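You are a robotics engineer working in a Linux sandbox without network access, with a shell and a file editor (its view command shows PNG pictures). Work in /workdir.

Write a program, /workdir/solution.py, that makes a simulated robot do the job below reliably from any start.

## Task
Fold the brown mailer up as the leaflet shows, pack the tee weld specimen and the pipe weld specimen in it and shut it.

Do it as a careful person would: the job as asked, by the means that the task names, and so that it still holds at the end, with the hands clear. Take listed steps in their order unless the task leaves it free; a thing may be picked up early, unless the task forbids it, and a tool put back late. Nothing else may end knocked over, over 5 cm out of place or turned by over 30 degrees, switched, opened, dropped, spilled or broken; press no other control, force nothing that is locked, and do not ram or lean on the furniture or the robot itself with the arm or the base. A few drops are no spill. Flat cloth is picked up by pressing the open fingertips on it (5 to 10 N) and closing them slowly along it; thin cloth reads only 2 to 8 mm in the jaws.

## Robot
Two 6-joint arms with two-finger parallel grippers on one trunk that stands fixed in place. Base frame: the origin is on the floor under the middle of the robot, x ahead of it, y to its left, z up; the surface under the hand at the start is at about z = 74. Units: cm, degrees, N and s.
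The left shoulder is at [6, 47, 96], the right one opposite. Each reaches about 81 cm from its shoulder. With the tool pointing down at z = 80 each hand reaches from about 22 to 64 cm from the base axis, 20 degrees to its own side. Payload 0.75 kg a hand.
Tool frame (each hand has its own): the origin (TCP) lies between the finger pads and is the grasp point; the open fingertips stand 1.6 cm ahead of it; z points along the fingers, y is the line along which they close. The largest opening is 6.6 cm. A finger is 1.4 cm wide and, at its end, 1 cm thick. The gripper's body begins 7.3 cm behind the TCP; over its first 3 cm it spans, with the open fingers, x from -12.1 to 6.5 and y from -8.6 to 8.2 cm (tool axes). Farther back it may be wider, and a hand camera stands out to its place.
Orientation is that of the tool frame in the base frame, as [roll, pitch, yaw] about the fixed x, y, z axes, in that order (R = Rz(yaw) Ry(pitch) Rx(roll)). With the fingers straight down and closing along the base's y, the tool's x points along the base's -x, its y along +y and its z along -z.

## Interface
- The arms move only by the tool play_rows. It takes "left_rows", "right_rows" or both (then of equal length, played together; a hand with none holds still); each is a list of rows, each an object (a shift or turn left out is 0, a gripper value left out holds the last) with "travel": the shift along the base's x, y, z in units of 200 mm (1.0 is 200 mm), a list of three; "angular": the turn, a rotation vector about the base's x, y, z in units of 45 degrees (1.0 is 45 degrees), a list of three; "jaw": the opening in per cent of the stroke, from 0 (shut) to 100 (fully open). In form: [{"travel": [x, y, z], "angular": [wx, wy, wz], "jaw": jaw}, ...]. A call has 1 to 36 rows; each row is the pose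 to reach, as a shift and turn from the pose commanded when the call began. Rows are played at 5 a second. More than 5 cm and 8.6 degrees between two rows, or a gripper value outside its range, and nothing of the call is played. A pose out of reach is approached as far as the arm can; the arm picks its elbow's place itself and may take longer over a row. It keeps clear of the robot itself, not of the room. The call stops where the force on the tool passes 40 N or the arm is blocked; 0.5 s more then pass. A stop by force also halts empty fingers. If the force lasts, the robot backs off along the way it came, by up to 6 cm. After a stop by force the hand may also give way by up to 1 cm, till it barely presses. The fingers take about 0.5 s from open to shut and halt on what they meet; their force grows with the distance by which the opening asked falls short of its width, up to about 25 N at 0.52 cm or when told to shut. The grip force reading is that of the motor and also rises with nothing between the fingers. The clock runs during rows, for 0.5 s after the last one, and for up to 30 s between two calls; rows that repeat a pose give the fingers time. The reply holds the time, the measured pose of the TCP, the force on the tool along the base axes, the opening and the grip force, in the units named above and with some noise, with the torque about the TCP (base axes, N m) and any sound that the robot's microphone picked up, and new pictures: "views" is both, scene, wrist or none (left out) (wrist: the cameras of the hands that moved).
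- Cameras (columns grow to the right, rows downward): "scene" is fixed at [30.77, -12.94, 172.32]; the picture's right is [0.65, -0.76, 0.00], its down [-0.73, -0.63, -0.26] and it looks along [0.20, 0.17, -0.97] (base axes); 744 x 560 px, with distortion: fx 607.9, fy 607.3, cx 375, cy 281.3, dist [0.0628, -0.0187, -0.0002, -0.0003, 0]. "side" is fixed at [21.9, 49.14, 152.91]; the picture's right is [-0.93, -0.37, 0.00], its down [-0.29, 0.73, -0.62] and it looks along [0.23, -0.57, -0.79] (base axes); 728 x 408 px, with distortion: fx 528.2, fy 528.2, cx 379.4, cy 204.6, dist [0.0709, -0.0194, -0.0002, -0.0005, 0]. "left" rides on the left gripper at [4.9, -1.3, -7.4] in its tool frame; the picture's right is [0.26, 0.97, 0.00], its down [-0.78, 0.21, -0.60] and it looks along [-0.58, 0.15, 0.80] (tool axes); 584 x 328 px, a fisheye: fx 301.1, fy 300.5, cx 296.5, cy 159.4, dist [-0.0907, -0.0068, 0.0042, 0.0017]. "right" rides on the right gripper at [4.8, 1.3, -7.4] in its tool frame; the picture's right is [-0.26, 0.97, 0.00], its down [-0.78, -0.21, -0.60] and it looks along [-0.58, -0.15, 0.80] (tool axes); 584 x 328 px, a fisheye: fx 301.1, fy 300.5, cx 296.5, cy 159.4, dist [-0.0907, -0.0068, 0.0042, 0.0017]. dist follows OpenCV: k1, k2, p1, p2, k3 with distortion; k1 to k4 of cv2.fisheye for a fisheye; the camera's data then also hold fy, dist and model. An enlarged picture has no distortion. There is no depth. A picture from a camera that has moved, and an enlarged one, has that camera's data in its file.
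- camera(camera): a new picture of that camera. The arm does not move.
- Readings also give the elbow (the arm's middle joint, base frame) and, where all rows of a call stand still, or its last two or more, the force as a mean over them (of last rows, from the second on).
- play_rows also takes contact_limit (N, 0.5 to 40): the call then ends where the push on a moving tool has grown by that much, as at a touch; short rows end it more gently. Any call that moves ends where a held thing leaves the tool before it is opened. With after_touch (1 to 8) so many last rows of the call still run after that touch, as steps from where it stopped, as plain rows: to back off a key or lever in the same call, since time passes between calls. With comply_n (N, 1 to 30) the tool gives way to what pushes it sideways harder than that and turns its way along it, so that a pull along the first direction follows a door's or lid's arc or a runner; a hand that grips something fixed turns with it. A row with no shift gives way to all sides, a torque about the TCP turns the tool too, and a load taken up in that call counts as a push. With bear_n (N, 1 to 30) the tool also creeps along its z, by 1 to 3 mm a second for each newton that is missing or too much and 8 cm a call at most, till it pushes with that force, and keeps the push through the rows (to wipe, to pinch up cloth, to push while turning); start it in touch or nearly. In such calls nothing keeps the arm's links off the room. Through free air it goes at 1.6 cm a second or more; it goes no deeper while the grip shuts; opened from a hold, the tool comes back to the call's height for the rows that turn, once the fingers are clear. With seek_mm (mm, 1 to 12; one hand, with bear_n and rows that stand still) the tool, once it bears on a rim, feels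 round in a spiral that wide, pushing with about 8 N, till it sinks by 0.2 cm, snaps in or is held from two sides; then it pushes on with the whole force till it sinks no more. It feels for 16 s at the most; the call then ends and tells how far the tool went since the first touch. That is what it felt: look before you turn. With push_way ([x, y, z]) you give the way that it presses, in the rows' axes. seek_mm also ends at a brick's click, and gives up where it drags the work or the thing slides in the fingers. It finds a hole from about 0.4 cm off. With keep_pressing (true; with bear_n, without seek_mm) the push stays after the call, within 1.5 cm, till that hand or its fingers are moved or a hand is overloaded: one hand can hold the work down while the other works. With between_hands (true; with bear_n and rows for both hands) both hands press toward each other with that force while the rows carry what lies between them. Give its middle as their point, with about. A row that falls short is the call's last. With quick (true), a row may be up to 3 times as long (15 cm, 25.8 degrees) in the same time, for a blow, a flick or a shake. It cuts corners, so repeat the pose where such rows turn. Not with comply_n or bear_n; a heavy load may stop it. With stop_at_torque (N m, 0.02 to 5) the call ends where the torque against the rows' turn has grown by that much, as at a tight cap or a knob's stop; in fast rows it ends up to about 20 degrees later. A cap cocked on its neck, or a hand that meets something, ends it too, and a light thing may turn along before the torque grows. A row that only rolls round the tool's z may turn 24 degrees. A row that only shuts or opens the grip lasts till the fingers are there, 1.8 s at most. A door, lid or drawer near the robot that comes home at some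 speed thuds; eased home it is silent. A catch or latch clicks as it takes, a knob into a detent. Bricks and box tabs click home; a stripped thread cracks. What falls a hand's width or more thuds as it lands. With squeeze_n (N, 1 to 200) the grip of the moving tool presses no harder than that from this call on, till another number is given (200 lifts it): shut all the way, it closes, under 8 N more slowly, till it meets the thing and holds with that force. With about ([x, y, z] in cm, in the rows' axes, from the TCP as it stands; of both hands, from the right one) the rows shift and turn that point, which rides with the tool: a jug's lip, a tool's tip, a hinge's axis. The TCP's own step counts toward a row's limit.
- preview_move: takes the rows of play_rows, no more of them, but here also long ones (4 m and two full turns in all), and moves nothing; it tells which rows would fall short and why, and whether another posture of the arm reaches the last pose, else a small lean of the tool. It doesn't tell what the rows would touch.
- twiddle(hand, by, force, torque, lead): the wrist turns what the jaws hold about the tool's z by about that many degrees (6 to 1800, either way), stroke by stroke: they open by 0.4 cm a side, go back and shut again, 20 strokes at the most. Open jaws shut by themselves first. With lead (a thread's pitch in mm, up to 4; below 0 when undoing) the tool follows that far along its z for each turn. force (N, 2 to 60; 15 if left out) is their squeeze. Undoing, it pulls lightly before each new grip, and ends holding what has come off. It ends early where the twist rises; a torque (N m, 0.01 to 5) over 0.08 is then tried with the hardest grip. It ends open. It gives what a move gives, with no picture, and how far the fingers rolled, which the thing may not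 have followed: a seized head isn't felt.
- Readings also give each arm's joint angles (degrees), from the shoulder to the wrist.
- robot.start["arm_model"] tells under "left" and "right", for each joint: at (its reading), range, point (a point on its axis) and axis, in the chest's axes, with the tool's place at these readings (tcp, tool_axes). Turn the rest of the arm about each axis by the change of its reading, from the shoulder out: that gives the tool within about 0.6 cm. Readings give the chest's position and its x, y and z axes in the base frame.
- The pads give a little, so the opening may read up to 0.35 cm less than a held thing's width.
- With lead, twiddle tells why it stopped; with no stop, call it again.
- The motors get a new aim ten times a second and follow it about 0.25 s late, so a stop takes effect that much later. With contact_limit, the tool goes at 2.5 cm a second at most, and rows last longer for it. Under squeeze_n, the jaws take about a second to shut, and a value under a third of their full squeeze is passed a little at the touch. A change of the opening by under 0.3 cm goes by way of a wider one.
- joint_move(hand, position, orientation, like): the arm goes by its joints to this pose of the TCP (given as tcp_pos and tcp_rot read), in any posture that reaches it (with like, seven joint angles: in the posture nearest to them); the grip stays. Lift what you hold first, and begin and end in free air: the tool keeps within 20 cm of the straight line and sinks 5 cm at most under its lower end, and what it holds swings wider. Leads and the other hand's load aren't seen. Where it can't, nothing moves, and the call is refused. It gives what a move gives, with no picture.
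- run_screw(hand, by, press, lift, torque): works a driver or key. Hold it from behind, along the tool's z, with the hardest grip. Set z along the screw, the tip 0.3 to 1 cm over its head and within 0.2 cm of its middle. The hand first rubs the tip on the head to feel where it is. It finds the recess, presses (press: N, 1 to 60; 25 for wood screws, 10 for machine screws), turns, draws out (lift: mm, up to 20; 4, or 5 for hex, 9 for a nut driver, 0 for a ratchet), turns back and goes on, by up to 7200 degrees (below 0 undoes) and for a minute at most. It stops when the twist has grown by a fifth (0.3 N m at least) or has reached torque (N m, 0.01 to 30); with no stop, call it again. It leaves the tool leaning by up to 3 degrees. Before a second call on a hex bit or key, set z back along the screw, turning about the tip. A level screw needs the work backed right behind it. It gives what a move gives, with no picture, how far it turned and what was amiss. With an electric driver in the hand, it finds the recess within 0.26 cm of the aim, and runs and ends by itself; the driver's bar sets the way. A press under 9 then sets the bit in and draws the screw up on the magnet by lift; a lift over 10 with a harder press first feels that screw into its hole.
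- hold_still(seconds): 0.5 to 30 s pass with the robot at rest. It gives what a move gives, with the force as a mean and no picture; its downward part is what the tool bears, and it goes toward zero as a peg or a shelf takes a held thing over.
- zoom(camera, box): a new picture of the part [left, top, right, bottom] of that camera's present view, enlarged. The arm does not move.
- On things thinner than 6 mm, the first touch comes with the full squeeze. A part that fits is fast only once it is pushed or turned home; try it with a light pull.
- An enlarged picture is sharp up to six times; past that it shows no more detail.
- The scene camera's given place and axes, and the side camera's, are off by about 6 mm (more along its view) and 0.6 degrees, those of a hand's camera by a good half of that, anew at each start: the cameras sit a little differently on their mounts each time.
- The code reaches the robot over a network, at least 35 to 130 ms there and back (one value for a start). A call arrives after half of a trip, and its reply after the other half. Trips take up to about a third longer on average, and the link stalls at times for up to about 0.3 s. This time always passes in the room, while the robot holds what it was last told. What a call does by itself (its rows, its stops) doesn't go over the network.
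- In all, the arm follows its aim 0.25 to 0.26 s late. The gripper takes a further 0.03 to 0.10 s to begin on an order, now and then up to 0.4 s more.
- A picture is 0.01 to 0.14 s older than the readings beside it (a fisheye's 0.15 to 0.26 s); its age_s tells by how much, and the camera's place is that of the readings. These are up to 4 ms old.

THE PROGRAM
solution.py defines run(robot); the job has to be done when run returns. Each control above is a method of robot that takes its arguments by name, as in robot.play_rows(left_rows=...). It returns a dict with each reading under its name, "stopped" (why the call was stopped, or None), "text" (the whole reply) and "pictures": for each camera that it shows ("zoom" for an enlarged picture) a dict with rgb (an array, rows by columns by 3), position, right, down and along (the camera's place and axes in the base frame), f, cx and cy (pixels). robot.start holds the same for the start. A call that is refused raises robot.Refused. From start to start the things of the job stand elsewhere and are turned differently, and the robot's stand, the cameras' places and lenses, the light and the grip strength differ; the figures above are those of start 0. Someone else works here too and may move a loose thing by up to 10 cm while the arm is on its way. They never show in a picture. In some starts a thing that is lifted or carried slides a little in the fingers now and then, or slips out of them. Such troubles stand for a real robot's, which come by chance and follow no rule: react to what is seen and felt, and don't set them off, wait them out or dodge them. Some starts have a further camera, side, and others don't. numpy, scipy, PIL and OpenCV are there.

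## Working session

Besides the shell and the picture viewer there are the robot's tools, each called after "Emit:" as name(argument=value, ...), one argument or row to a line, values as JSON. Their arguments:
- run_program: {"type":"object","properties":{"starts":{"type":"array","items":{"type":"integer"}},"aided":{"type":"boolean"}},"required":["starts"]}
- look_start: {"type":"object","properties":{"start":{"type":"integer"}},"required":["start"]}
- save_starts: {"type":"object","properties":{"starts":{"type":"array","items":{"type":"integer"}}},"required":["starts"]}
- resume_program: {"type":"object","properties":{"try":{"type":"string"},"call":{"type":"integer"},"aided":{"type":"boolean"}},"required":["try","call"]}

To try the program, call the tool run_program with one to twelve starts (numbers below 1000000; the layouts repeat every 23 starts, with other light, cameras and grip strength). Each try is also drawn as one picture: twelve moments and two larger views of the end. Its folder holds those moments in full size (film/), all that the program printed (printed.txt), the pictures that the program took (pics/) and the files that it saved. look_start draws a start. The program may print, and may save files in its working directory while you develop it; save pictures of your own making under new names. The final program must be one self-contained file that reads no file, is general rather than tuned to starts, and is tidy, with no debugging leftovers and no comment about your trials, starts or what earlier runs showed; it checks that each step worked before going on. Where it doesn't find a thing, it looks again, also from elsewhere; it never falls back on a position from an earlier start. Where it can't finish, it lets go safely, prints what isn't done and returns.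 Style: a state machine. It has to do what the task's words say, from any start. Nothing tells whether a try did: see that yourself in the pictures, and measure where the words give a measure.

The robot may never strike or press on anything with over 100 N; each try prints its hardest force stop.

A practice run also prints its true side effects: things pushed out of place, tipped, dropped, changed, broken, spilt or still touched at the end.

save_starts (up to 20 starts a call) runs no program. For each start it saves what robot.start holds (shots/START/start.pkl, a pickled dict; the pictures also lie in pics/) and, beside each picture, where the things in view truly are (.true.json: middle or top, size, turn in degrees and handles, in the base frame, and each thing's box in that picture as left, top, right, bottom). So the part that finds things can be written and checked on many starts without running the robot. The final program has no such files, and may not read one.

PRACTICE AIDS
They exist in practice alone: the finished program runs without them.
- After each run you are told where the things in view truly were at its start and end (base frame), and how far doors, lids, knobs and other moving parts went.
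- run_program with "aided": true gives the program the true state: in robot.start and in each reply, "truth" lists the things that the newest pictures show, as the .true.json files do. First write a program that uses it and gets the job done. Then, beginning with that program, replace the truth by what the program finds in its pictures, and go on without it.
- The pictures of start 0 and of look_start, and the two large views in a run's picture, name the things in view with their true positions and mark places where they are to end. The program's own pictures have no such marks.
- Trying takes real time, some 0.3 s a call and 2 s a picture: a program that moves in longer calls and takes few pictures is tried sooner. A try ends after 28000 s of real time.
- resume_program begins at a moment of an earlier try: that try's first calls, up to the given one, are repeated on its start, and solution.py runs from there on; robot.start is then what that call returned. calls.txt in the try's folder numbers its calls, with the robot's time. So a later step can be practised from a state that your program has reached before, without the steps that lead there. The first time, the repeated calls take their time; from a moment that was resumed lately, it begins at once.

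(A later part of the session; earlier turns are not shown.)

```bash
cd /workdir && wc -l src/*.py dev/over.py && cat src/folds.py
```

```text
   289 src/arm.py
    66 src/cali.py
   184 src/fit.py
   429 src/folds.py
   224 src/geo.py
   201 src/hands.py
   129 src/items.py
   145 src/pack.py
    54 src/room.py
   140 src/see.py
   156 src/states.py
   174 dev/over.py
  2191 total


# ---------------------------------------------------------------- folding

class Folds(Hands):
    """Card springs back to a little over half of its fold, so each crease is bent well past its final angle."""

    def sweep(self, arm, name, pose, to, speed=8):
        """Leads a hand along pose(angle) while a crease goes to an angle."""
        self.go(arm, *[pose(a) for a in span(self.box.angles[name], to)], speed=speed)
        self.box.angles[name] = to

    def check_grip(self, arm, what):
        if not 0.1 < arm.gap < 0.8:
            raise Trouble('the %s is not in the fingers' % what)

    # ------------------------------------------------------------ from flat to the first grip

    def drag_path(self, arm, stages, spots):
        """The stops of a hand that presses on the first of the spots which it can follow all the way."""
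        s = -arm.side if abs(wrap(self.box.yaw - SQUARE)) < 90 else arm.side
        for x, y in spots:
            points = [stage.world(s * x, y, 0) for stage in stages]
            for R in [tool(0, tilt, -55 * arm.side) for tilt in (0, 12, 24, 36, 45)]:
                stops = [(p, R, 0.0, arm.solve(p, R, HOME, 8)) for p in points]
                if all(q is not None and room_around(p, R, 0, np.empty((0, 3))) > 0.3 for p, _, _, q in stops):
                    if gaps(points, self.table.bare).max() < 1:
                        return stops
        raise Trouble('the %s hand cannot follow the mailer' % arm.name)

    def drag(self, goal, tried=0, give=0.7):
        """Slides the flat blank to a place with both hands pressing on it."""
        turn = np.clip(wrap(goal.yaw - self.box.yaw), -80, 80)
        goal = Box(goal.x, goal.y, self.box.yaw + turn, self.box.angles)
        stages = [self.box.toward(goal, f) for f in np.linspace(0, 1, 4 + int(abs(turn) / 8))]
        spots = np.roll([(14, 0), (11.3, 8), (10.5, 16.5), (11.3, -8)], -(tried // 4), 0)
        paths = {arm: self.drag_path(arm, stages, spots) for arm in self.arms.values()}
        self.move({arm: [(path[0][0] + 10 * Z, *path[0][1:3])] for arm, path in paths.items()})
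        self.press({arm: path[0][:3] for arm, path in paths.items()}, give=give)
        levels = {arm: arm.aim[0][2] + give * arm.softness(arm.aim_q) for arm in paths}
        self.move({arm: [(vec(*p[:2], levels[arm] - give * arm.softness(q)),) for p, _, _, q in path[1:]]
                   for arm, path in paths.items()}, speed=5, hold=3)
        self.box = goal
        self.rise(*paths, by=10)

    def peel_wing(self):
        """Raises the right wing: a finger presses on its edge and takes it along by friction."""
        arm, holder, now = self.right, self.left, max(self.box.angles['wingR'], 0)
        hold, R = self.facing(1, 135, 25, 45), self.facing(1, 90, 21, 72)
        hinge, out = self.at(1, WING_X, 16.7, 0), self.way(1, 0, 0)
        self.move({holder: [(self.at(1, -6, 16.7, 6), hold, 0)], arm: [(self.at(1, 15, 16.7, 6), R, 0)]})
        self.press({holder: (self.at(1, -6, 16.7, 0), hold, 0)})
        felt = self.press({arm: (hinge + (WING + 1.45) * out, R, 0.0)}, level=0, give=0.15)[arm]
        ground = np.clip(felt, -0.4, 0.3) + clearance(R, 0) - WING * sind(now)
        edge = hinge + (WING * cosd(now) - 0.5) * out
        self.move({arm: [(vec(*edge[:2], arm.aim[0][2]),)], holder: [(holder.aim[0] + 0.5 * out,)]}, speed=5)
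        self.creep(arm, 0.5 * Z, 6)
        self.creep(arm, 0.5 * Z, 6)
        for a in span(now + 8, 88, 15):
            reach = WING * cosd(a) + 1.0 - np.interp(a, (30, 75), (1.5, 0.2))
            self.go(arm, (hinge + reach * out + (WING * sind(min(a, 58 + now)) + ground) * Z,), speed=5)
        self.wait(4)
        self.go(arm, (self.at(1, 14, 16.7, 5),), (self.at(1, 14, 16.7, 9),), speed=8)
        self.rise(holder)
        self.box.angles['wingR'] = 46

    def wing_grip(self, back, wing, lead=0.0, play=0.0, out=0.0):
        """Fingers astride the right wing's edge; they are steeper than the wing by lead."""
        edge = self.on('wingR', 1, 13.15, 17.0, back=back, lid=0, wingR=wing)[0]
        R = self.box.R @ placements({'back': back, 'wingR': wing + lead})['wingR'][0]
        across = 2.1 * sind(lead) / cosd(lead)
        return edge + R @ vec(out - 2.1, 0, across / 2), R @ np.array([-Y, Z, -X]).T, across + 2 * play

    def lift_lid(self, most=88):
        """Lifts the lid by its wing, which starts the back wall's crease."""
        arm, holder = self.right, self.left
        hold, spot = self.facing(-1, 70, 35, 100), self.at(-1, 3, 1, 0)
        back, wing = max(self.box.angles['back'], 0), self.box.angles['wingR']
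        lead = max(54 - wing, 0)
        start = self.wing_grip(back, wing, lead, 1.2, 4.5)
        self.move({holder: [(spot + 8 * Z, hold, 0)], arm: [(start[0] + 5 * Z, *start[1:]), start]})
        self.press({holder: (spot, hold, 0)})
        self.settle(arm)
        self.go(arm, self.wing_grip(back, wing, lead, 1.2), self.wing_grip(back, wing, lead, 0.3), speed=5)
        self.go(arm, *[self.wing_grip(back, wing + a, lead - a, 0.3) for a in span(0, lead)],
                self.wing_grip(back, wing + lead), speed=2, hold=2, squeeze_n=12)
        self.sweep(arm, 'back', lambda a: self.wing_grip(a, np.interp(a, (back + 8, 70), (wing + lead, -16))), most, 10)
        self.wait(8)
        self.sweep(arm, 'back', lambda a: self.wing_grip(a, -3), 54, 12)
        self.box.angles.update(back=46, wingR=3)
        self.go(arm, self.wing_grip(53, -3, 0, 1.3), self.wing_grip(53, -3, 0, 1.3, 6), speed=12, squeeze_n=200)
        self.rise(holder, by=8)

    def front_grip(self, wall, floor=0.0, lead=0.0, play=0.0, out=0.0):
        """Fingers astride the front wall's edge. Wall and floor are slopes; the fingers are steeper by lead."""
        hinge = vec(4.6, HALF_Y - 2 * HALF_Y * cosd(floor), 2 * HALF_Y * sind(floor) + 0.4)
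        edge = hinge + WALL * vec(0, -cosd(wall), sind(wall))
        up, normal = vec(0, -cosd(wall + lead), sind(wall + lead)), vec(0, sind(wall + lead), cosd(wall + lead))
        along = -up * cosd(8) - X * sind(8)
        across = 3.3 * sind(lead) / cosd(lead)
        return (self.box.world(edge + (out - 3.3) * up + across / 2 * normal),
                self.box.R @ np.array([np.cross(along, normal), -normal, along]).T, min(across + 2 * play, OPEN))

    def raise_front(self, place, most=110):
        """Presses the raised lid down, which tips the front wall into the air, and bends that wall in the other hand."""
        arm, holder, back = self.right, self.left, self.box.angles['back']
        R, self.box.angles['floor'] = self.facing(-1, 0, 22, 135), 0.0

        def on_lid(angle, off=0.0):
            point, normal = self.on('lid', -1, 4.0, HALF_Y + 10.0, back=angle, lid=0)
            return against(point - off * normal, -normal, R)

        self.go(holder, (on_lid(back)[0] + 5 * Z, R, 0), on_lid(back, 1.5))
        self.go(holder, *[on_lid(a) for a in span(back, 2)], speed=6)
        floor = back - 4
        wall = floor + max(self.box.angles['front'], 0)
        lead = max(72 - wall, 0)
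        self.go(arm, self.front_grip(wall, floor, lead, 3, 12), self.front_grip(wall, floor, lead, 3, 5))
        self.settle(arm)
        self.go(arm, self.front_grip(wall, floor, lead, 3), self.front_grip(wall, floor, lead, 0.2), speed=6)
        self.go(arm, *[self.front_grip(wall + a, floor, lead - a) for a in span(0, lead, 5)], speed=4, hold=2)
        self.go(holder, (holder.aim[0] + 14 * Z,), self.look_pose(-1))
        self.go(arm, *[self.front_grip(np.interp(f, (0, floor), (85, wall + lead)), f) for f in span(floor, 0, 5)], speed=10)
        self.box = self.box.toward(place, 1).bent({'front': 85})
        self.go(arm, self.front_grip(85), speed=6)
        self.sweep(arm, 'front', self.front_grip, most, 10)
        self.wait(5)
        self.go(arm, *[self.front_grip(a) for a in span(most, 80)], self.front_grip(60, 0, 20, 3), speed=10, hold=2)
        self.box.angles['front'] = 60
        self.rise(arm, by=8)

    # ------------------------------------------------------------ front and back walls

    def nearer(self):
        """The side whose hand is nearer to the mailer."""
        return 1 if self.box.y < 2.5 else -1

    def hold_down(self, s, spot, R, jaw):
        self.go(self.hand(s), (spot + 12 * Z, R, jaw))
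        self.press({self.hand(s): (spot, R, jaw)}, give=0.7)

    def set_front(self, most=158):
        s = self.nearer()
        arm, holder, R = self.hand(s), self.hand(-s), self.facing(s, 105, 20, 172)

        def pose(front, off=0.0):
            point, normal = self.on('front', s, 2.4, -HALF_Y - np.interp(front, (90, 125), (4.9, 4.4)), front=front)
            if front < 90:
                point, normal = point - self.way(0, cosd(front), 0), self.way(0, -1, 0)
            return against(point + off * normal, normal, R)

        self.hold_down(-s, self.at(-s, 4.7, 3.2, 0), self.facing(-s, 0, 20, 165), 0.0)
        start = pose(self.box.angles['front'], 1.3)
        self.go(arm, (start[0] + self.way(3 * s, 0, 9), R, 0), start)
        self.sweep(arm, 'front', pose, most)
        self.go(arm, (arm.aim[0] - 0.3 * Z,), speed=2)
        self.wait(15)
        self.sweep(arm, 'front', pose, 70, 12)
        self.box.angles.update(front=87, fearR=-8, fearL=-8)
        self.move({arm: [(arm.aim[0] + self.way(3 * s, 0, 9),)], holder: [(holder.aim[0] + 10 * Z,)]}, speed=8)

    def set_back(self, most=158):
        s = self.nearer()
        arm = self.hand(s)

        def pose(back, r=16.8, off=0.0):
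            R = self.facing(s, 190, 58, np.interp(r, (12, 16.8), (216, np.interp(back, (45, 100), (178, 195)))))
            point, normal = self.on('back', s, 6.2, HALF_Y + r, back=back)
            return against(point + off * normal, normal, R)

        self.hold_down(-s, self.at(-s, 17.8, 0, 0), self.facing(-s, 0, 18, 180), OPEN)
        start = pose(self.box.angles['back'], off=2.5)
        self.go(arm, (self.at(s, 20, -4, 16), start[1], 0), (start[0] + self.way(8 * s, 0, 0),), start)
        self.sweep(arm, 'back', pose, 128)
        self.go(arm, *[pose(128, r) for r in span(16.8, 4.9, 1)], speed=8)
        self.sweep(arm, 'back', partial(pose, r=4.9), most)
        for _ in range(2):
            self.go(arm, (arm.aim[0] - self.way(0, 0.25, 0.7),), speed=2)
        self.wait(16)
        self.sweep(arm, 'back', partial(pose, r=4.5), 89, 10)
        self.box.angles.update(back=86, bearR=-8, bearL=-8)
        self.go(arm, (arm.aim[0] + self.way(11 * s, 2, 2),), (self.at(s, 21, 0, 10),))
        self.rise(self.hand(-s), by=12)

    def wall_grip(self, s, x, lean, jaw=0.0, height=3.0, roll=0.0):
        """Fingers astride the front wall; roll tips the mailer about the floor's edge on this hand's side."""
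        point = self.on('front', s, x, -HALF_Y - 2.2, front=90 - (min(lean, 5) if jaw else lean))[0] + (height - 2.2) * Z
        edge, turn = self.at(s, HALF_X, 0, 0), rot(self.way(0, 1, 0), s * roll)
        R = self.leaning(lean, self.facing(s, 1.6 * max(lean - 4, 0), 15, 180))
        return edge + turn @ (point - edge), turn @ R, jaw

    def hold_wall(self, s, x):
        """Grips the front wall from above, at x toward the hand's own side."""
        arm, grip = self.hand(s), partial(self.wall_grip, s, x)
        self.go(arm, grip(25, 4, 14), grip(17, 4, 7.5))
        self.settle(arm)
        self.go(arm, grip(9, 4, 4.5), grip(4, 2), grip(4, 0.6), speed=6)
        self.go(arm, grip(4), speed=2, hold=3)
        self.check_grip(arm, 'front wall')
        self.box.angles['front'] = 86

    def leave_wall(self, s, x):
        grip = partial(self.wall_grip, s, x)
        self.go(self.hand(s), grip(4, 2.5), grip(10, 4, 4.5), grip(17, 4, 7.5), grip(25, 4, 14), speed=10)

    def slide(self, goal):
        """Takes the mailer by its front wall and slides it to a place."""
        s, start, path = 1 if self.box.y < goal.y else -1, self.box, []
        self.hold_wall(s, 2.0)
        for share in span(0, 1, 0.25):
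            self.box = start.toward(goal, share)
            path.append(self.wall_grip(s, 2.0, 4))
        self.go(self.hand(s), *path, speed=5, hold=2)
        self.leave_wall(s, 2.0)

    # ------------------------------------------------------------ ears and sides

    def fold_ear(self, s, name, most=156):
        arm, wall, way = (self.hand(s), 'front', -1) if name[0] == 'f' else (self.hand(s), 'back', 1)
        first, last = (vec(150, 56, 180), vec(168, 60, 180)) if way < 0 else (vec(150, 56, 188), vec(159, 60, 165))

        def pose(ear, off=0.0):
            R = self.facing(s, *first + (last - first) * np.clip(ear / 90, 0, 1))
            radius = np.interp(ear, (0, 90, 120), (4.1, 3.1, 2.8))
            point, normal = self.on(name, s, EAR_X + radius, way * (HALF_Y + 2.3), **{name: ear, wall: 86})
            return against(point + off * normal, normal, R)

        start = pose(self.box.angles[name], 1.4)
        self.go(arm, (start[0] + self.way(8 * s, 0, 5), start[1], 0), (start[0] + self.way(5 * s, 0, 1),), start)
        self.sweep(arm, name, pose, most)
        self.wait(7)
        self.sweep(arm, name, pose, 75, 10)
        self.box.angles[name] = 86
        self.go(arm, (self.at(s, 20, 0, 8),))

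    def back_stop(self, s, off=0.0):
        """Fingers behind the back wall."""
        point, normal = self.on('back', s, 7.3, HALF_Y + 4.1)
        return against(point + off * normal, normal, self.facing(s, 188, 65, 207))

    def straighten_back(self, s):
        """Pushes the back wall upright from behind."""
        arm, start = self.hand(s), self.back_stop(s, 1.0)
        self.travel({arm: (start[0] + self.way(7 * s, 0, 1), start[1], 0)})
        self.go(arm, start)
        self.box.angles['back'] = 95
        self.go(arm, self.back_stop(s), speed=4, hold=8)
        self.box.angles['back'] = 87
        self.go(arm, self.back_stop(s, 0.8), (start[0] + self.way(8 * s, 0, 1),), speed=12)

    def under_side(self, s, angle):
        """Fingers under the side flap, which stands at an angle."""
        outer, top, inner = sided(s, 'outer', 'top', 'inner')
        tilt = np.interp(angle, (20, 90), (55, 24))
        R = self.facing(s, np.interp(tilt, (24, 35, 45, 55), (265, 220, 175, 160)), tilt, 180)
        point, normal = self.on(inner, s, np.interp(angle, (35, 90), (20.1, 19.1)), -2, **{outer: angle, top: 0, inner: 0})
        return against(point + 1.5 * sind(max(35 - angle, 0)) * normal, normal, R)

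    def over_side(self, s, angle, wall=90.0):
        """One finger on the inner wall, which has been rolled over by an angle, and the other outside the outer wall."""
        outer, top, inner = sided(s, 'outer', 'top', 'inner')
        tilt = np.interp(angle, (0, 90, 165), (24, 14, 0))
        R = self.leaning(np.interp(angle, (0, 60), (0, 8)), self.facing(s, np.interp(angle, (0, 30), (265, 270)), tilt, 180))
        along = np.interp(angle, (0, 60, 135, 148, 160, 180), (19.1, 19.0, 20.5, 20.8, 21.3, 20.5))
        point, normal = self.on(inner, s, along, -2, **{outer: wall, top: angle / 2, inner: angle / 2})
        n = np.abs(normal @ R)
        finger = point + normal * (0.7 * n[0] + 0.5 * n[1] + CARD / 2)
        out = R[:, 1] * np.sign(R[:, 1] @ self.way(s, 0, 0))
        room = HALF_X + WALL * cosd(wall) + np.interp(angle, (75, 120, 160, 180), (1.6, 0.5, 0.4, 0.1)) - s * self.box.local(finger)[0]
        jaw = np.clip(room / cosd(tilt) - 0.5, 0, OPEN * min(angle / 50, 1))
        return finger + out * (0.5 + jaw / 2), R, jaw

    def raise_side(self, s):
        """Stands a side flap up. If it lies on the table, the hand on the front wall tips the mailer to let a finger under."""
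        arm, holder, outer = self.hand(s), self.hand(-s), sided(s, 'outer')[0]
        flat = self.box.angles[outer] < 22
        now = 14 if flat else self.box.angles[outer] - 8
        start = self.under_side(s, now)
        self.travel({arm: (start[0] + self.way(4 * s, 0, 0.3), start[1], 0)})
        if flat:
            self.go(holder, *[self.wall_grip(-s, 5.5, 4, roll=a) for a in (5, 10)], speed=8)
        self.go(arm, start, speed=8)
        if flat:
            self.go(holder, *[self.wall_grip(-s, 5.5, 4, roll=a) for a in (5, 0)], speed=6)
        self.box.angles[outer] = now
        self.sweep(arm, outer, partial(self.under_side, s), 90)

    def lower_side(self, s):
        arm, outer = self.hand(s), sided(s, 'outer')[0]
        self.sweep(arm, outer, partial(self.under_side, s), 36, 14)
        self.box.angles[outer] = 43
        self.go(arm, (arm.aim[0] + self.way(4 * s, 0, 0),))

    def catch_side(self, s):
        """Stands up a side that has been rolled over before and has sprung back; returns how far it is rolled."""
        arm, (outer, top, inner) = self.hand(s), sided(s, 'outer', 'top', 'inner')

        def pose(angle):
            R = self.facing(s, np.interp(angle, (55, 90), (236, 262)), np.interp(angle, (55, 90), (28, 22)), 180)
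            out = R[:, 1] * np.sign(R[:, 1] @ self.way(s, 0, 0))
            point, normal = self.on(outer, s, HALF_X + 5.1, -2, **{outer: angle})
            return point + 0.7 * normal - out * (OPEN / 2 + 0.5), R, OPEN

        start = pose(self.box.angles[outer])
        self.travel({arm: (start[0] + self.way(6 * s, 0, 0.5), *start[1:])})
        self.go(arm, start, speed=8)
        self.sweep(arm, outer, pose, 91, 6)
        return self.box.angles[top] + self.box.angles[inner] + 10

    def roll_side(self, s, now=0.0):
        """Rolls the inner wall over the ears, pinches the side and presses its tab into the floor's slot."""
        arm, clicks = self.hand(s), self.clicks
        self.go(self.hand(-s), self.wall_grip(-s, 5.5, 1), speed=6)
        for a, b in ((now, max(now, 148)), (max(now, 148), 160), (160, 168), (168, 180)):
            self.go(arm, *[self.over_side(s, c) for c in span(a, b, 4)], speed=6)
        self.box.angles.update(zip(sided(s, 'top', 'inner', 'fear', 'bear'), (95, 85, 90, 90)))
        low = arm.aim[0]
        for up, squeeze in ((0, 8), (1.0, 10), (1.5, 13)):
            self.go(arm, (low + up * Z, None, 0), speed=4, hold=2, squeeze_n=6)
            self.go(arm, (None, None, 0), hold=4, squeeze_n=200)
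            self.go(arm, (low + (up / 2 - 1.2) * Z,), speed=2, hold=2, squeeze_n=squeeze)
            if self.clicks > clicks:
                break
        self.go(arm, (None, None, 2.5), (arm.aim[0] - 8 * arm.aim[1][:, 2],), speed=8, squeeze_n=200)
        self.travel({arm: self.look_pose(s)})

    # ------------------------------------------------------------ wings, tuck flap and lid

    def lid_grip(self, s, jaw=0.0, up=0.0, x=3.0):
        """Fingers astride the upright lid, from above."""
        return self.on('lid', s, x, 18.6 + up)[0], self.leaning(3 + up, self.facing(s, 0, 8 + 2 * up, 180)), jaw

    def fold_wing(self, s, most=176):
        arm, holder, name, grip = self.hand(s), self.hand(-s), sided(s, 'wing')[0], partial(self.lid_grip, -s)

        def pose(wing, off=0.0):
            R = self.facing(s, 150, 62, np.interp(wing, (0, 90), (188, 162)))
            point, normal = self.on(name, s, WING_X + np.interp(wing, (0, 90, 120), (4.3, 3.4, 3.1)), 17.0, **{name: wing})
            return against(point + off * normal, normal, R)

        self.travel({holder: grip(OPEN, 3.5, 19)})
        self.go(holder, grip(OPEN, 3.5), speed=12)
        self.settle(holder)
        self.go(holder, grip(OPEN, 0.5), speed=8)
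        self.box.angles['lid'] = 93 - self.box.angles['back']
        self.go(holder, grip(0.8), speed=6)
        self.go(holder, grip(), speed=2, hold=3)
        self.check_grip(holder, 'lid')
        start = pose(self.box.angles[name], 1.4)
        self.travel({arm: (start[0] + self.way(5 * s, 0, 0), start[1], 0)})
        self.go(arm, start)
        self.sweep(arm, name, pose, most)
        self.wait(7)
        self.sweep(arm, name, pose, 80, 10)
        self.box.angles[name] = 92
        self.go(arm, (self.at(s, 20, 0, 14),))
        self.go(holder, grip(5), grip(5, 3.5), grip(5, 3.5, 19), speed=12)
        self.box.angles['lid'] = 3

    def tuck_grip(self, lid, tuck, jaw=0.0, up=0.0):
        """Fingers astride the tuck flap, from its free end."""
        point = self.on('tuck', 1, 0.0, 22.7, lid=lid, tuck=tuck)[0]
        R = self.leaning(self.box.angles['back'] - 90 + lid + tuck, self.facing(1, 180, 23, 180))
        return point - up * R[:, 2], R, jaw

    def fold_tuck(self, most=88):
        arm, grip, lid, now = self.right, self.tuck_grip, self.box.angles['lid'], self.box.angles['tuck']
        self.travel({self.left: self.park_pose(self.left), arm: grip(lid, now, 5, 6)})
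        self.settle(arm)
        self.go(arm, grip(lid, now, 5), grip(lid, now, 0.8), speed=8)
        self.go(arm, grip(lid, now), speed=2, hold=3)
        self.check_grip(arm, 'tuck flap')
        self.box.angles['back'] += 2
        self.sweep(arm, 'tuck', lambda a: grip(lid + np.interp(a - now, (0, 10, 60), (0, 5, 3)), a), most, 7)
        self.wait(7)
        rest = 0.58 * most
        self.sweep(arm, 'tuck', partial(grip, lid), rest, 10)
        self.go(arm, grip(lid, rest, 3), grip(lid, rest, 3, 6), speed=10)
        self.box.angles['back'] -= 2

    def on_tuck(self, lid, tuck, off=0.0, spare=OPEN):
        """One finger on the tuck flap; the other is clear of the lid by spare."""
        R = self.leaning(max(lid + tuck / 2 - 90, 20), self.facing(1, 180, np.interp(lid, (0, 30), (22, 10)), 180))
        across = R[:, 1] * np.sign(R[:, 1] @ self.way(0, 1, 0))
        point, normal = self.on('tuck', 1, -4.0, 21.0 + np.interp(lid + tuck, (50, 100, 125), (4.3, 4.0, 3.5)), lid=lid, tuck=tuck)
        n = np.abs(normal @ R)
        inner = point + normal * (0.7 * n[0] + 0.5 * n[1] + off) + 0.5 * across
        point, normal = self.on('lid', 1, -4.0, 18.0, lid=lid)
        jaw = ((point - inner) @ normal + 0.7 * abs(normal @ R[:, 0])) / (across @ normal) + spare
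        jaw = min(jaw, np.interp(lid, (6, 22), (0, OPEN)))
        return inner + across * jaw / 2, R, jaw

    def on_lid(self, lid, lean, jaw):
        """The rear finger on the lid."""
        R = self.leaning(lean, self.facing(1, 180, np.interp(lean, (0, 30), (16, 10)), 180))
        across = R[:, 1] * np.sign(R[:, 1] @ self.way(0, 1, 0))
        point, normal = self.on('lid', 1, -4.0, 17.8, lid=lid)
        return point + normal * 0.7 * abs(normal @ R[:, 0]) - across * jaw / 2, R, jaw

    def shut_lid(self):
        """Pinches the tuck flap in behind the front wall and presses the lid home, the other hand backing the mailer."""
        arm, holder, on_tuck, on_lid = self.right, self.left, self.on_tuck, self.on_lid
        lid, tuck = self.box.angles['lid'], self.box.angles['tuck']
        start, stop = on_tuck(lid, tuck, 2.0), self.back_stop(-1, 1.0)
        self.travel({holder: (stop[0] + self.way(-7, 0, 1), stop[1], 0), arm: (start[0] + 2.5 * Z, *start[1:])})
        self.move({holder: [stop], arm: [start]}, speed=8)
        self.settle(holder, arm)
        self.box.angles['back'] = 90
        self.move({holder: [self.back_stop(-1, -0.2)], arm: [on_tuck(lid, tuck)]}, speed=4)
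        stages = [(lid, tuck, OPEN, 0)] + [stage for stage in TUCKING if stage[1] > tuck + 5 and (stage[0] > lid - 8 or stage[1] > 100)]
        for a, b in zip(stages, stages[1:]):
            poses = [(on_tuck(c[0], c[1], 0, c[2]), c[3]) for c in np.linspace(a, b, 3)[1:]]
            self.go(arm, *[(tip + push * self.way(0.5, 1, -0.4), R, jaw) for (tip, R, jaw), push in poses], speed=6)
        for stage in PRESSING:
            self.go(arm, on_lid(*stage), speed=6)
        self.box.angles.update(lid=90, tuck=90)
        self.wait(15)
        self.go(arm, on_lid(94, 16, OPEN), on_lid(94, 16, 3.0), speed=4, hold=4)
        self.go(arm, on_lid(94, 16, 4.5), speed=4)
        self.go(arm, (arm.aim[0] + 1.5 * Z,), speed=2)
        self.move({arm: [(arm.aim[0] + 2 * Z,), (arm.aim[0] + 8 * Z,)],
                   holder: [self.back_stop(-1, 1.0), (self.at(-1, 18, 8, 8),)]}, speed=8)


# lid, tuck flap, the rear finger's room over the lid, and how far the hand leads against the card's spring
TUCKING = ((8, 55, OPEN, 0), (15, 70, OPEN, 0), (24, 85, OPEN, 0.2), (35, 98, 3, 0.6), (43, 108, 1.0, 1.0),
           (47, 114, -0.25, 0.8), (51, 119, -0.3, 0.4), (60, 119, -0.3, 0.3), (68, 117, -0.3, 0.3))
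# lid, the fingers' lean and their opening
PRESSING = ((72, 22, 4.0), (77, 3, 4.2), (82, 3, OPEN), (92, 6, OPEN), (101, 8, OPEN))
```

```bash
cd /workdir && cat src/states.py src/hands.py
```

```text
# ---------------------------------------------------------------- the state machine

State = namedtuple('State', 'name reached act loose back tries place')


class Job(Packing):

    def __init__(self, robot):
        super().__init__(robot)
        self.tries, self.to_do = Counter(), []

    def angle(self, name):
        return self.box.angles[name]

    def locked(self, s):
        outer, top, inner = (self.angle(name) for name in sided(s, 'outer', 'top', 'inner'))
        return outer > 80 and top + inner > 160

    def in_the_way(self):
        """The specimens that lie where the work is done, or almost out of reach."""
        used = self.table.in_use(self.box)
        return [name for name, item in self.items.items() if gaps([item.place], used)[0] < 5
                or gaps([item.place], [arm.points[1] for arm in self.arms.values()])[0] > 55]

    def survey(self):
        for arm in self.arms.values():
            self.go(arm, self.park_pose(arm))
        view = colours(View(self.picture('scene')))
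        view.position, view.axes = self.scene.position, self.scene.axes
        self.find_items(SPECIMENS)
        self.table = Table(view, self.box)

    def clear(self):
        self.stow(self.in_the_way()[0])

    def fold_ears(self, s):
        self.hold_wall(-s, -2.6)
        for name in sided(s, 'fear', 'bear'):
            if self.angle(name) < 76:
                self.fold_ear(s, name)
        self.leave_wall(-s, -2.6)

    def start_side(self, s):
        self.hold_wall(-s, 5.5)
        self.raise_side(s)
        self.lower_side(s)
        self.leave_wall(-s, 5.5)

    def lock_side(self, s):
        self.hold_wall(-s, 5.5)
        if not self.locked(-s) or self.angle('back') < 85:
            self.straighten_back(s)
        if sum(self.angle(name) for name in sided(s, 'top', 'inner')) > 50:
            self.roll_side(s, self.catch_side(s))
        else:
            self.raise_side(s)
            self.roll_side(s)
        self.leave_wall(-s, 5.5)

    def states(self):
        """Each state: its goal, what is done to reach it, the creases that this moves, and the state to go back to."""
        angle, done = self.angle, []

        def add(name, reached, act, loose=None, back=None, tries=3, place=None):
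            done.append(State(name, reached, act, loose, back or name, tries, place))

        add('calibrating', lambda: self.scene is not None, self.calibrate)
        add('finding the specimens', lambda: self.table is not None, self.survey)
        add('making room', lambda: not self.in_the_way(), self.clear, tries=6)
        add('squaring the blank', lambda: angle('back') > 15 or self.box.near(self.table.flat, 1.5, 2.5, 5),
            lambda: self.drag(self.table.flat, self.tries['squaring the blank']), [], tries=10)
        add('raising a wing', lambda: angle('wingR') > 35 or angle('back') > 33, self.peel_wing, ['wingR'],
            'making room', 6)
        add('lifting the lid', lambda: angle('back') > 33, self.lift_lid, ['back', 'wingR'], 'making room', 4)
        add('raising the front wall', lambda: angle('front') > 45 and not angle('floor'),
            lambda: self.raise_front(self.table.work), ['front', 'back'], 'lifting the lid', 4)
        add('folding the front wall', lambda: angle('front') > 76, self.set_front, ['front'], place='work')
        add('folding the back wall', lambda: angle('back') > 75, self.set_back, ['back'], place='work')
        for s, side in ((1, 'right'), (-1, 'left')):
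            ears = sided(s, 'fear', 'bear')
            add('folding the %s ears' % side, lambda ears=ears: min(map(angle, ears)) >= 76, partial(self.fold_ears, s),
                ears, place='work')
        add('raising the left side', lambda: angle('outerL') > 28, partial(self.start_side, -1), ['outerL'], place='work')
        for s, side in ((1, 'right'), (-1, 'left')):
            add('locking the %s side' % side, partial(self.locked, s), partial(self.lock_side, s),
                sided(s, 'outer', 'inner'), tries=4, place='work')
        for name in SPECIMENS:
            add('packing the %s specimen' % name, partial(self.in_box, name), partial(self.pack, name), [], tries=6,
                place='middle')
        for s, side in ((1, 'right'), (-1, 'left')):
            wing = sided(s, 'wing')
            add('folding the %s wing' % side, lambda wing=wing: angle(wing[0]) > 80, partial(self.fold_wing, s), wing,
                place='middle')
        add('folding the tuck flap', lambda: angle('tuck') > 33, self.fold_tuck, ['tuck'], place='middle')
        add('shutting the lid', lambda: angle('lid') + angle('back') > 170, self.shut_lid, ['lid', 'tuck'], tries=5,
            place='middle')
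        return done

    def attempt(self, state):
        """Acts once and then looks at what has come of it."""
        before, troubled = copy.deepcopy(self.box), False
        try:
            state.act()
        except (Trouble, self.robot.Refused):
            troubled = True
            self.withdraw()
        if state.loose is not None or (troubled and self.box):
            self.look(state.loose or [], self.alternatives(before))
        for s in (1, -1):
            if self.locked(s) if self.box else False:
                self.firm.update(sided(s, 'outer', 'fear', 'bear'))
        if state.name.startswith('packing') and not state.reached():
            name = state.name.split()[2]
            if name not in self.look_inside(self.right):
                self.find_items([name])
        elif troubled and self.table and self.angle('back') < 33:
            self.find_items(SPECIMENS)

    def alternatives(self, before):
        """What the mailer may be like if the last step has not gone as expected."""
        halfway = {name: (self.angle(name) + before.angles[name]) / 2 for name in CREASES}
        shapes = [before.angles, halfway, self.box.angles]
        if before.angles['back'] > 25 and before.angles['front'] < 45:
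            shapes += [{**before.angles, 'floor': tipped} for tipped in (0, before.angles['back'])]
        return [before.toward(self.box, f).bent(angles) for f in (0, 0.25, 0.5, 0.75, 1) for angles in shapes]

    def work(self):
        """Runs the states in turn."""
        states = self.states()
        names, tries, i = [state.name for state in states], self.tries, 0
        while i < len(states):
            state = states[i]
            self.to_do = names[i:]
            if state.reached():
                i += 1
                continue
            place = state.place and getattr(self.table, state.place)
            if place and self.angle('lid') < 15 and not self.box.near(place, 2.8, 3, 6.5) and tries['sliding'] < 10:
                state = State('sliding', None, partial(self.slide, place), [], state.name, 10, None)
            tries[state.name] += 1
            if tries[state.name] > state.tries:
                raise Trouble('it did not work in %d tries' % state.tries)
            self.attempt(state)
            if not (state.reached and state.reached()):
                i = names.index(state.back)


def run(robot):
    job = Job(robot)
    try:
        job.work()
    except (Trouble, robot.Refused) as trouble:
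        job.withdraw()
        print('Stopped: %s. Not done: %s.' % (trouble, ', '.join(job.to_do)))


# ---------------------------------------------------------------- moving about the mailer and looking at it

CALIBRATION = ((0, 0, 0, 27), (-45, 10, -50, 24), (-80, 25, -90, 22), (-165, 15, -70, 24), (-110, 0, 0, 22),
               (70, 15, -70, 24), (0, 35, -90, 22), (0, 20, -10, 20), (20, 0, 0, 18), (-30, 40, -120, 20))
PARKING = ((30, 38, 92), (26, 16, 104), (38, 52, 102))
LOOKOUTS = (((22, -4.5, 19), (160, 25, 160)), ((20, 0, 22), (172, 25, 172)))
SQUARE = -90.0


class Hands(Body):
    """Places and azimuths are given in the box frame for the right side; s = -1 mirrors them."""

    def __init__(self, robot):
        super().__init__(robot)
        self.box = None                             # the mailer as last seen, or as expected since
        self.scene = None                           # the scene camera, once it has been set against the arms
        self.table = None
        self.firm = {'topR', 'innerR', 'topL', 'innerL'}

    def hand(self, s):
        return self.right if s > 0 else self.left

    def at(self, s, x, y, z):
        return self.box.world(s * x, y, z)

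    def way(self, x, y, z):
        return self.box.R @ vec(x, y, z)

    def facing(self, s, spin, tilt=0.0, toward=0.0):
        return self.box.R @ (tool(spin, tilt, toward) if s > 0 else tool(180 - spin, tilt, 180 - toward))

    def leaning(self, lean, R):
        """Tool axes turned about the long creases, the fingers toward the lid's side."""
        return rot(self.way(1, 0, 0), lean) @ R

    def on(self, name, s, x, y, **angles):
        """A point of a panel, given on the flat blank, and the normal of the panel's outer face."""
        R, t = placements({**self.box.angles, **angles})[name]
        return self.box.world(R @ vec(s * x, y, 0) + t), -self.box.R @ R[:, 2]

    def park_pose(self, arm, which=0):
        return vec(*PARKING[which]) * (1, arm.side, 1), tool(0), OPEN

    def look_pose(self, s, which=0):
        (x, y, z), (spin, tilt, toward) = LOOKOUTS[which]
        frame = Box(np.clip(self.box.x, 34, 42), np.clip(self.box.y, -5, 5), SQUARE)
        R = tool(spin, tilt, toward) if s > 0 else tool(180 - spin, tilt, 180 - toward)
        return frame.world(s * x, y, z), frame.R @ R, OPEN

    # ------------------------------------------------------------ free air

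    def obstacles(self, arm):
        card, other = card_points(self.box), self.hand(arm.side)
        return np.r_[card[card[:, 2] > TABLE + 1], gripper_points(*other.aim, other.jaw)]

    def route(self, arm, goal):
        """Stops through free air to a pose: straight if there is room, else by a detour on the hand's own side."""
        s, points, (tip, R), found = -arm.side, self.obstacles(arm), arm.aim, []
        goal = tuple(old if new is None else new for new, old in zip((*goal, None, None), (tip, R, arm.jaw)))
        detours = [[]]

        def room(stop):
            """An upper arm that leans far back could meet what stands behind the robot."""
            return min(room_around(*stop[:3], points), (stop[3][1] + 22) / 3)

        for aside in (self.at(s, 24, -4, 14), self.at(s, 31, -2, 16), self.at(s, 36, 6, 18)):
            back, over = (tip - 8 * R[:, 2],), (goal[0] - 8 * goal[1][:, 2], goal[1])
            detours += [[(aside,)], [(aside, goal[1])], [(aside,), (aside, goal[1])], [back, (aside, goal[1]), over],
                        [back, (aside,), (aside, goal[1]), over]]
        for detour in detours:
            try:
                stops = self.plan({arm: detour + [goal]})[arm]
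            except Trouble:
                continue
            found.append((min(map(room, stops)), stops))
            if found[-1][0] >= min(1.8, room((tip, R, arm.jaw, arm.aim_q)), room(stops[-1])) - 0.3:
                break
        if not found:
            raise Trouble('the %s hand cannot reach %s' % (arm.name, np.round(goal[0], 1)))
        return max(found, key=lambda way: way[0])[1]

    def travel(self, goals, **options):
        """goals: arm -> pose."""
        self.follow({arm: self.route(arm, goal) for arm, goal in goals.items()}, **options)

    def rise(self, *arms, by=4.0):
        self.move({arm: [(arm.aim[0] + by * Z,)] for arm in arms}, speed=8)

    def withdraw(self):
        """Lets go of whatever the fingers hold and draws both hands back."""
        for arm in self.arms.values():
            tip, R = arm.aim
            jaw = min(max(arm.gap, arm.jaw) + 2.0, OPEN)
            for back in (-8 * R[:, 2] + 2 * Z, 7 * Z, -4 * R[:, 2], 3 * Z):
                try:
                    self.go(arm, (tip + 0.5 * Z, R, jaw), (tip + back,), speed=6, squeeze_n=200)
                    break
                except (Trouble, self.robot.Refused):
                    continue

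    def press(self, spots, level=CARD, give=0.6):
        """Sets hands down on the card or the table until their arms give way by so much. spots: arm -> (point, R, jaw).

        Returns how much higher than expected each hand has come to rest.
        """
        def pose(arm, height):
            point, R, jaw = spots[arm]
            return point + 1.3 * min(height, 0) * R[:, 2] * (1, 1, 0) + (level + clearance(R, jaw) + height) * Z, R, jaw

        self.move({arm: [pose(arm, 3), pose(arm, 0.8)] for arm in spots})
        self.settle(*spots)
        soft = {arm: arm.softness(arm.aim_q) for arm in spots}
        self.move({arm: [pose(arm, -soft[arm] * max(give + 0.1, 0.5))] for arm in spots}, speed=2.5, hold=1)
        felt = {arm: arm.pose()[0][2] - pose(arm, 0)[0][2] for arm in spots}
        if max(felt.values()) > 0.8:
            raise Trouble('something lies under the fingers')
        light = {arm: [pose(arm, max(felt[arm], -0.7) - soft[arm] * give - 0.05)] for arm in spots
                 if arm.error()[2] < soft[arm] * give - 0.1}
        if light:
            self.move(light, speed=2.5, hold=1)
        return felt

    # ------------------------------------------------------------ looking

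    def overhead(self, middle, radius):
        """An enlarged picture from the scene camera."""
        camera = self.scene or View(self.robot.start['pictures']['scene'])
        half = min(radius * camera.f[0] / np.linalg.norm(middle - camera.position), camera.h / 2)
        column, row = np.clip(camera.project(middle), half / 2, (camera.w - half / 2, camera.h - half / 2))
        corners = np.clip([column - half, row - half, column + half, row + half], 0, (camera.w, camera.h) * 2)
        view = colours(View(self.robot.zoom(camera='scene', box=corners.astype(int).tolist())['pictures']['zoom']))
        view.position, view.axes = camera.position, camera.axes
        return view

    def find_mailer(self):
        for which in range(len(PARKING)):
            for arm in self.arms.values():
                self.jump(arm, *self.park_pose(arm, which)[:2])
            box, share = find_blank(colours(View(self.picture('scene'))))
            if share > 0.4:
                return box
        raise Trouble('the flat mailer was not found')

    def shoot(self, arm, box):
        """Pictures of the flat blank from one hand in many postures."""
        shots, s = [], arm.side
        for spin, tilt, toward, height in CALIBRATION:
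            R = tool(spin * s, tilt, toward * s)
            sight = R @ unit((-0.58, 0.15 * s, 0.8))
            tip = box.origin + vec(3, 4 * s, 0) - sight * height / max(-sight[2], 0.6) - R @ vec(4.9, 0, -9)
            tip[0], tip[2] = np.clip(tip[0], 28, 42), max(tip[2], TABLE + 8)
            while arm.solve(tip, R, HOME, 5) is None and tip[1] * s < 40:
                tip[1] += 2 * s
            self.go(arm, (tip, R))
            self.wait(0.7)
            shots.append(Shot(arm, self.picture(arm.name)))
        self.go(arm, self.park_pose(arm))
        shots = [shot for shot in shots if shot.measure(box)]
        if len(shots) < 6:
            raise Trouble('the %s hand saw too little of the mailer' % arm.name)
        return shots

    def calibrate(self):
        """Finds the errors of both arms and of the scene camera, with the flat blank as the target."""
        box = self.find_mailer()
        for arm in self.arms.values():
            self.go(arm, self.park_pose(arm))
        before = self.overhead(box.world(0, 6, 0), 32)
        register(before, box)
        shots = self.shoot(self.left, box) + self.shoot(self.right, box)
        view = self.overhead(box.world(0, 6, 0), 32)
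        view.position, view.axes = before.position, before.axes
        if not see_box([view], [box], (), CREASES)[0].near(box, 0.4, 0.4, 1.0):
            raise Trouble('the mailer has been moved')
        box = fit_arms([self.left, self.right], box, shots)
        if register(view, box) < 0.5:
            raise Trouble('the scene camera does not show the mailer clearly')
        self.box, self.scene = box, View(self.robot.start['pictures']['scene'])
        self.scene.position, self.scene.axes = view.position, view.axes

    def look(self, loose=(), others=()):
        """Finds the mailer anew. loose: the creases that have been worked on; others: what else it may be like."""
        found = []
        for which in range(len(LOOKOUTS)):
            with suppress(Trouble):
                self.travel({self.hand(s): self.look_pose(s, which) for s in (1, -1)})
            self.wait(0.7)
            views = [Shot(arm, self.picture(arm.name)).view for arm in self.arms.values()]
            views.append(self.overhead(self.box.world(0, 3, 4), 32))
            firm = {name for name in self.firm if name.replace('top', 'inner') not in loose}
            for doubtful in (loose, [name for name in CREASES if name not in firm and 'top' not in name]):
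                found.append(see_box(views, [self.box, *others], doubtful, firm))
                box, share = max(found, key=lambda sight: sight[1])
                if share > 0.48:
                    self.box = box
                    return
        if share < 0.35:
            raise Trouble('the mailer is not seen clearly')
        self.box = box
```

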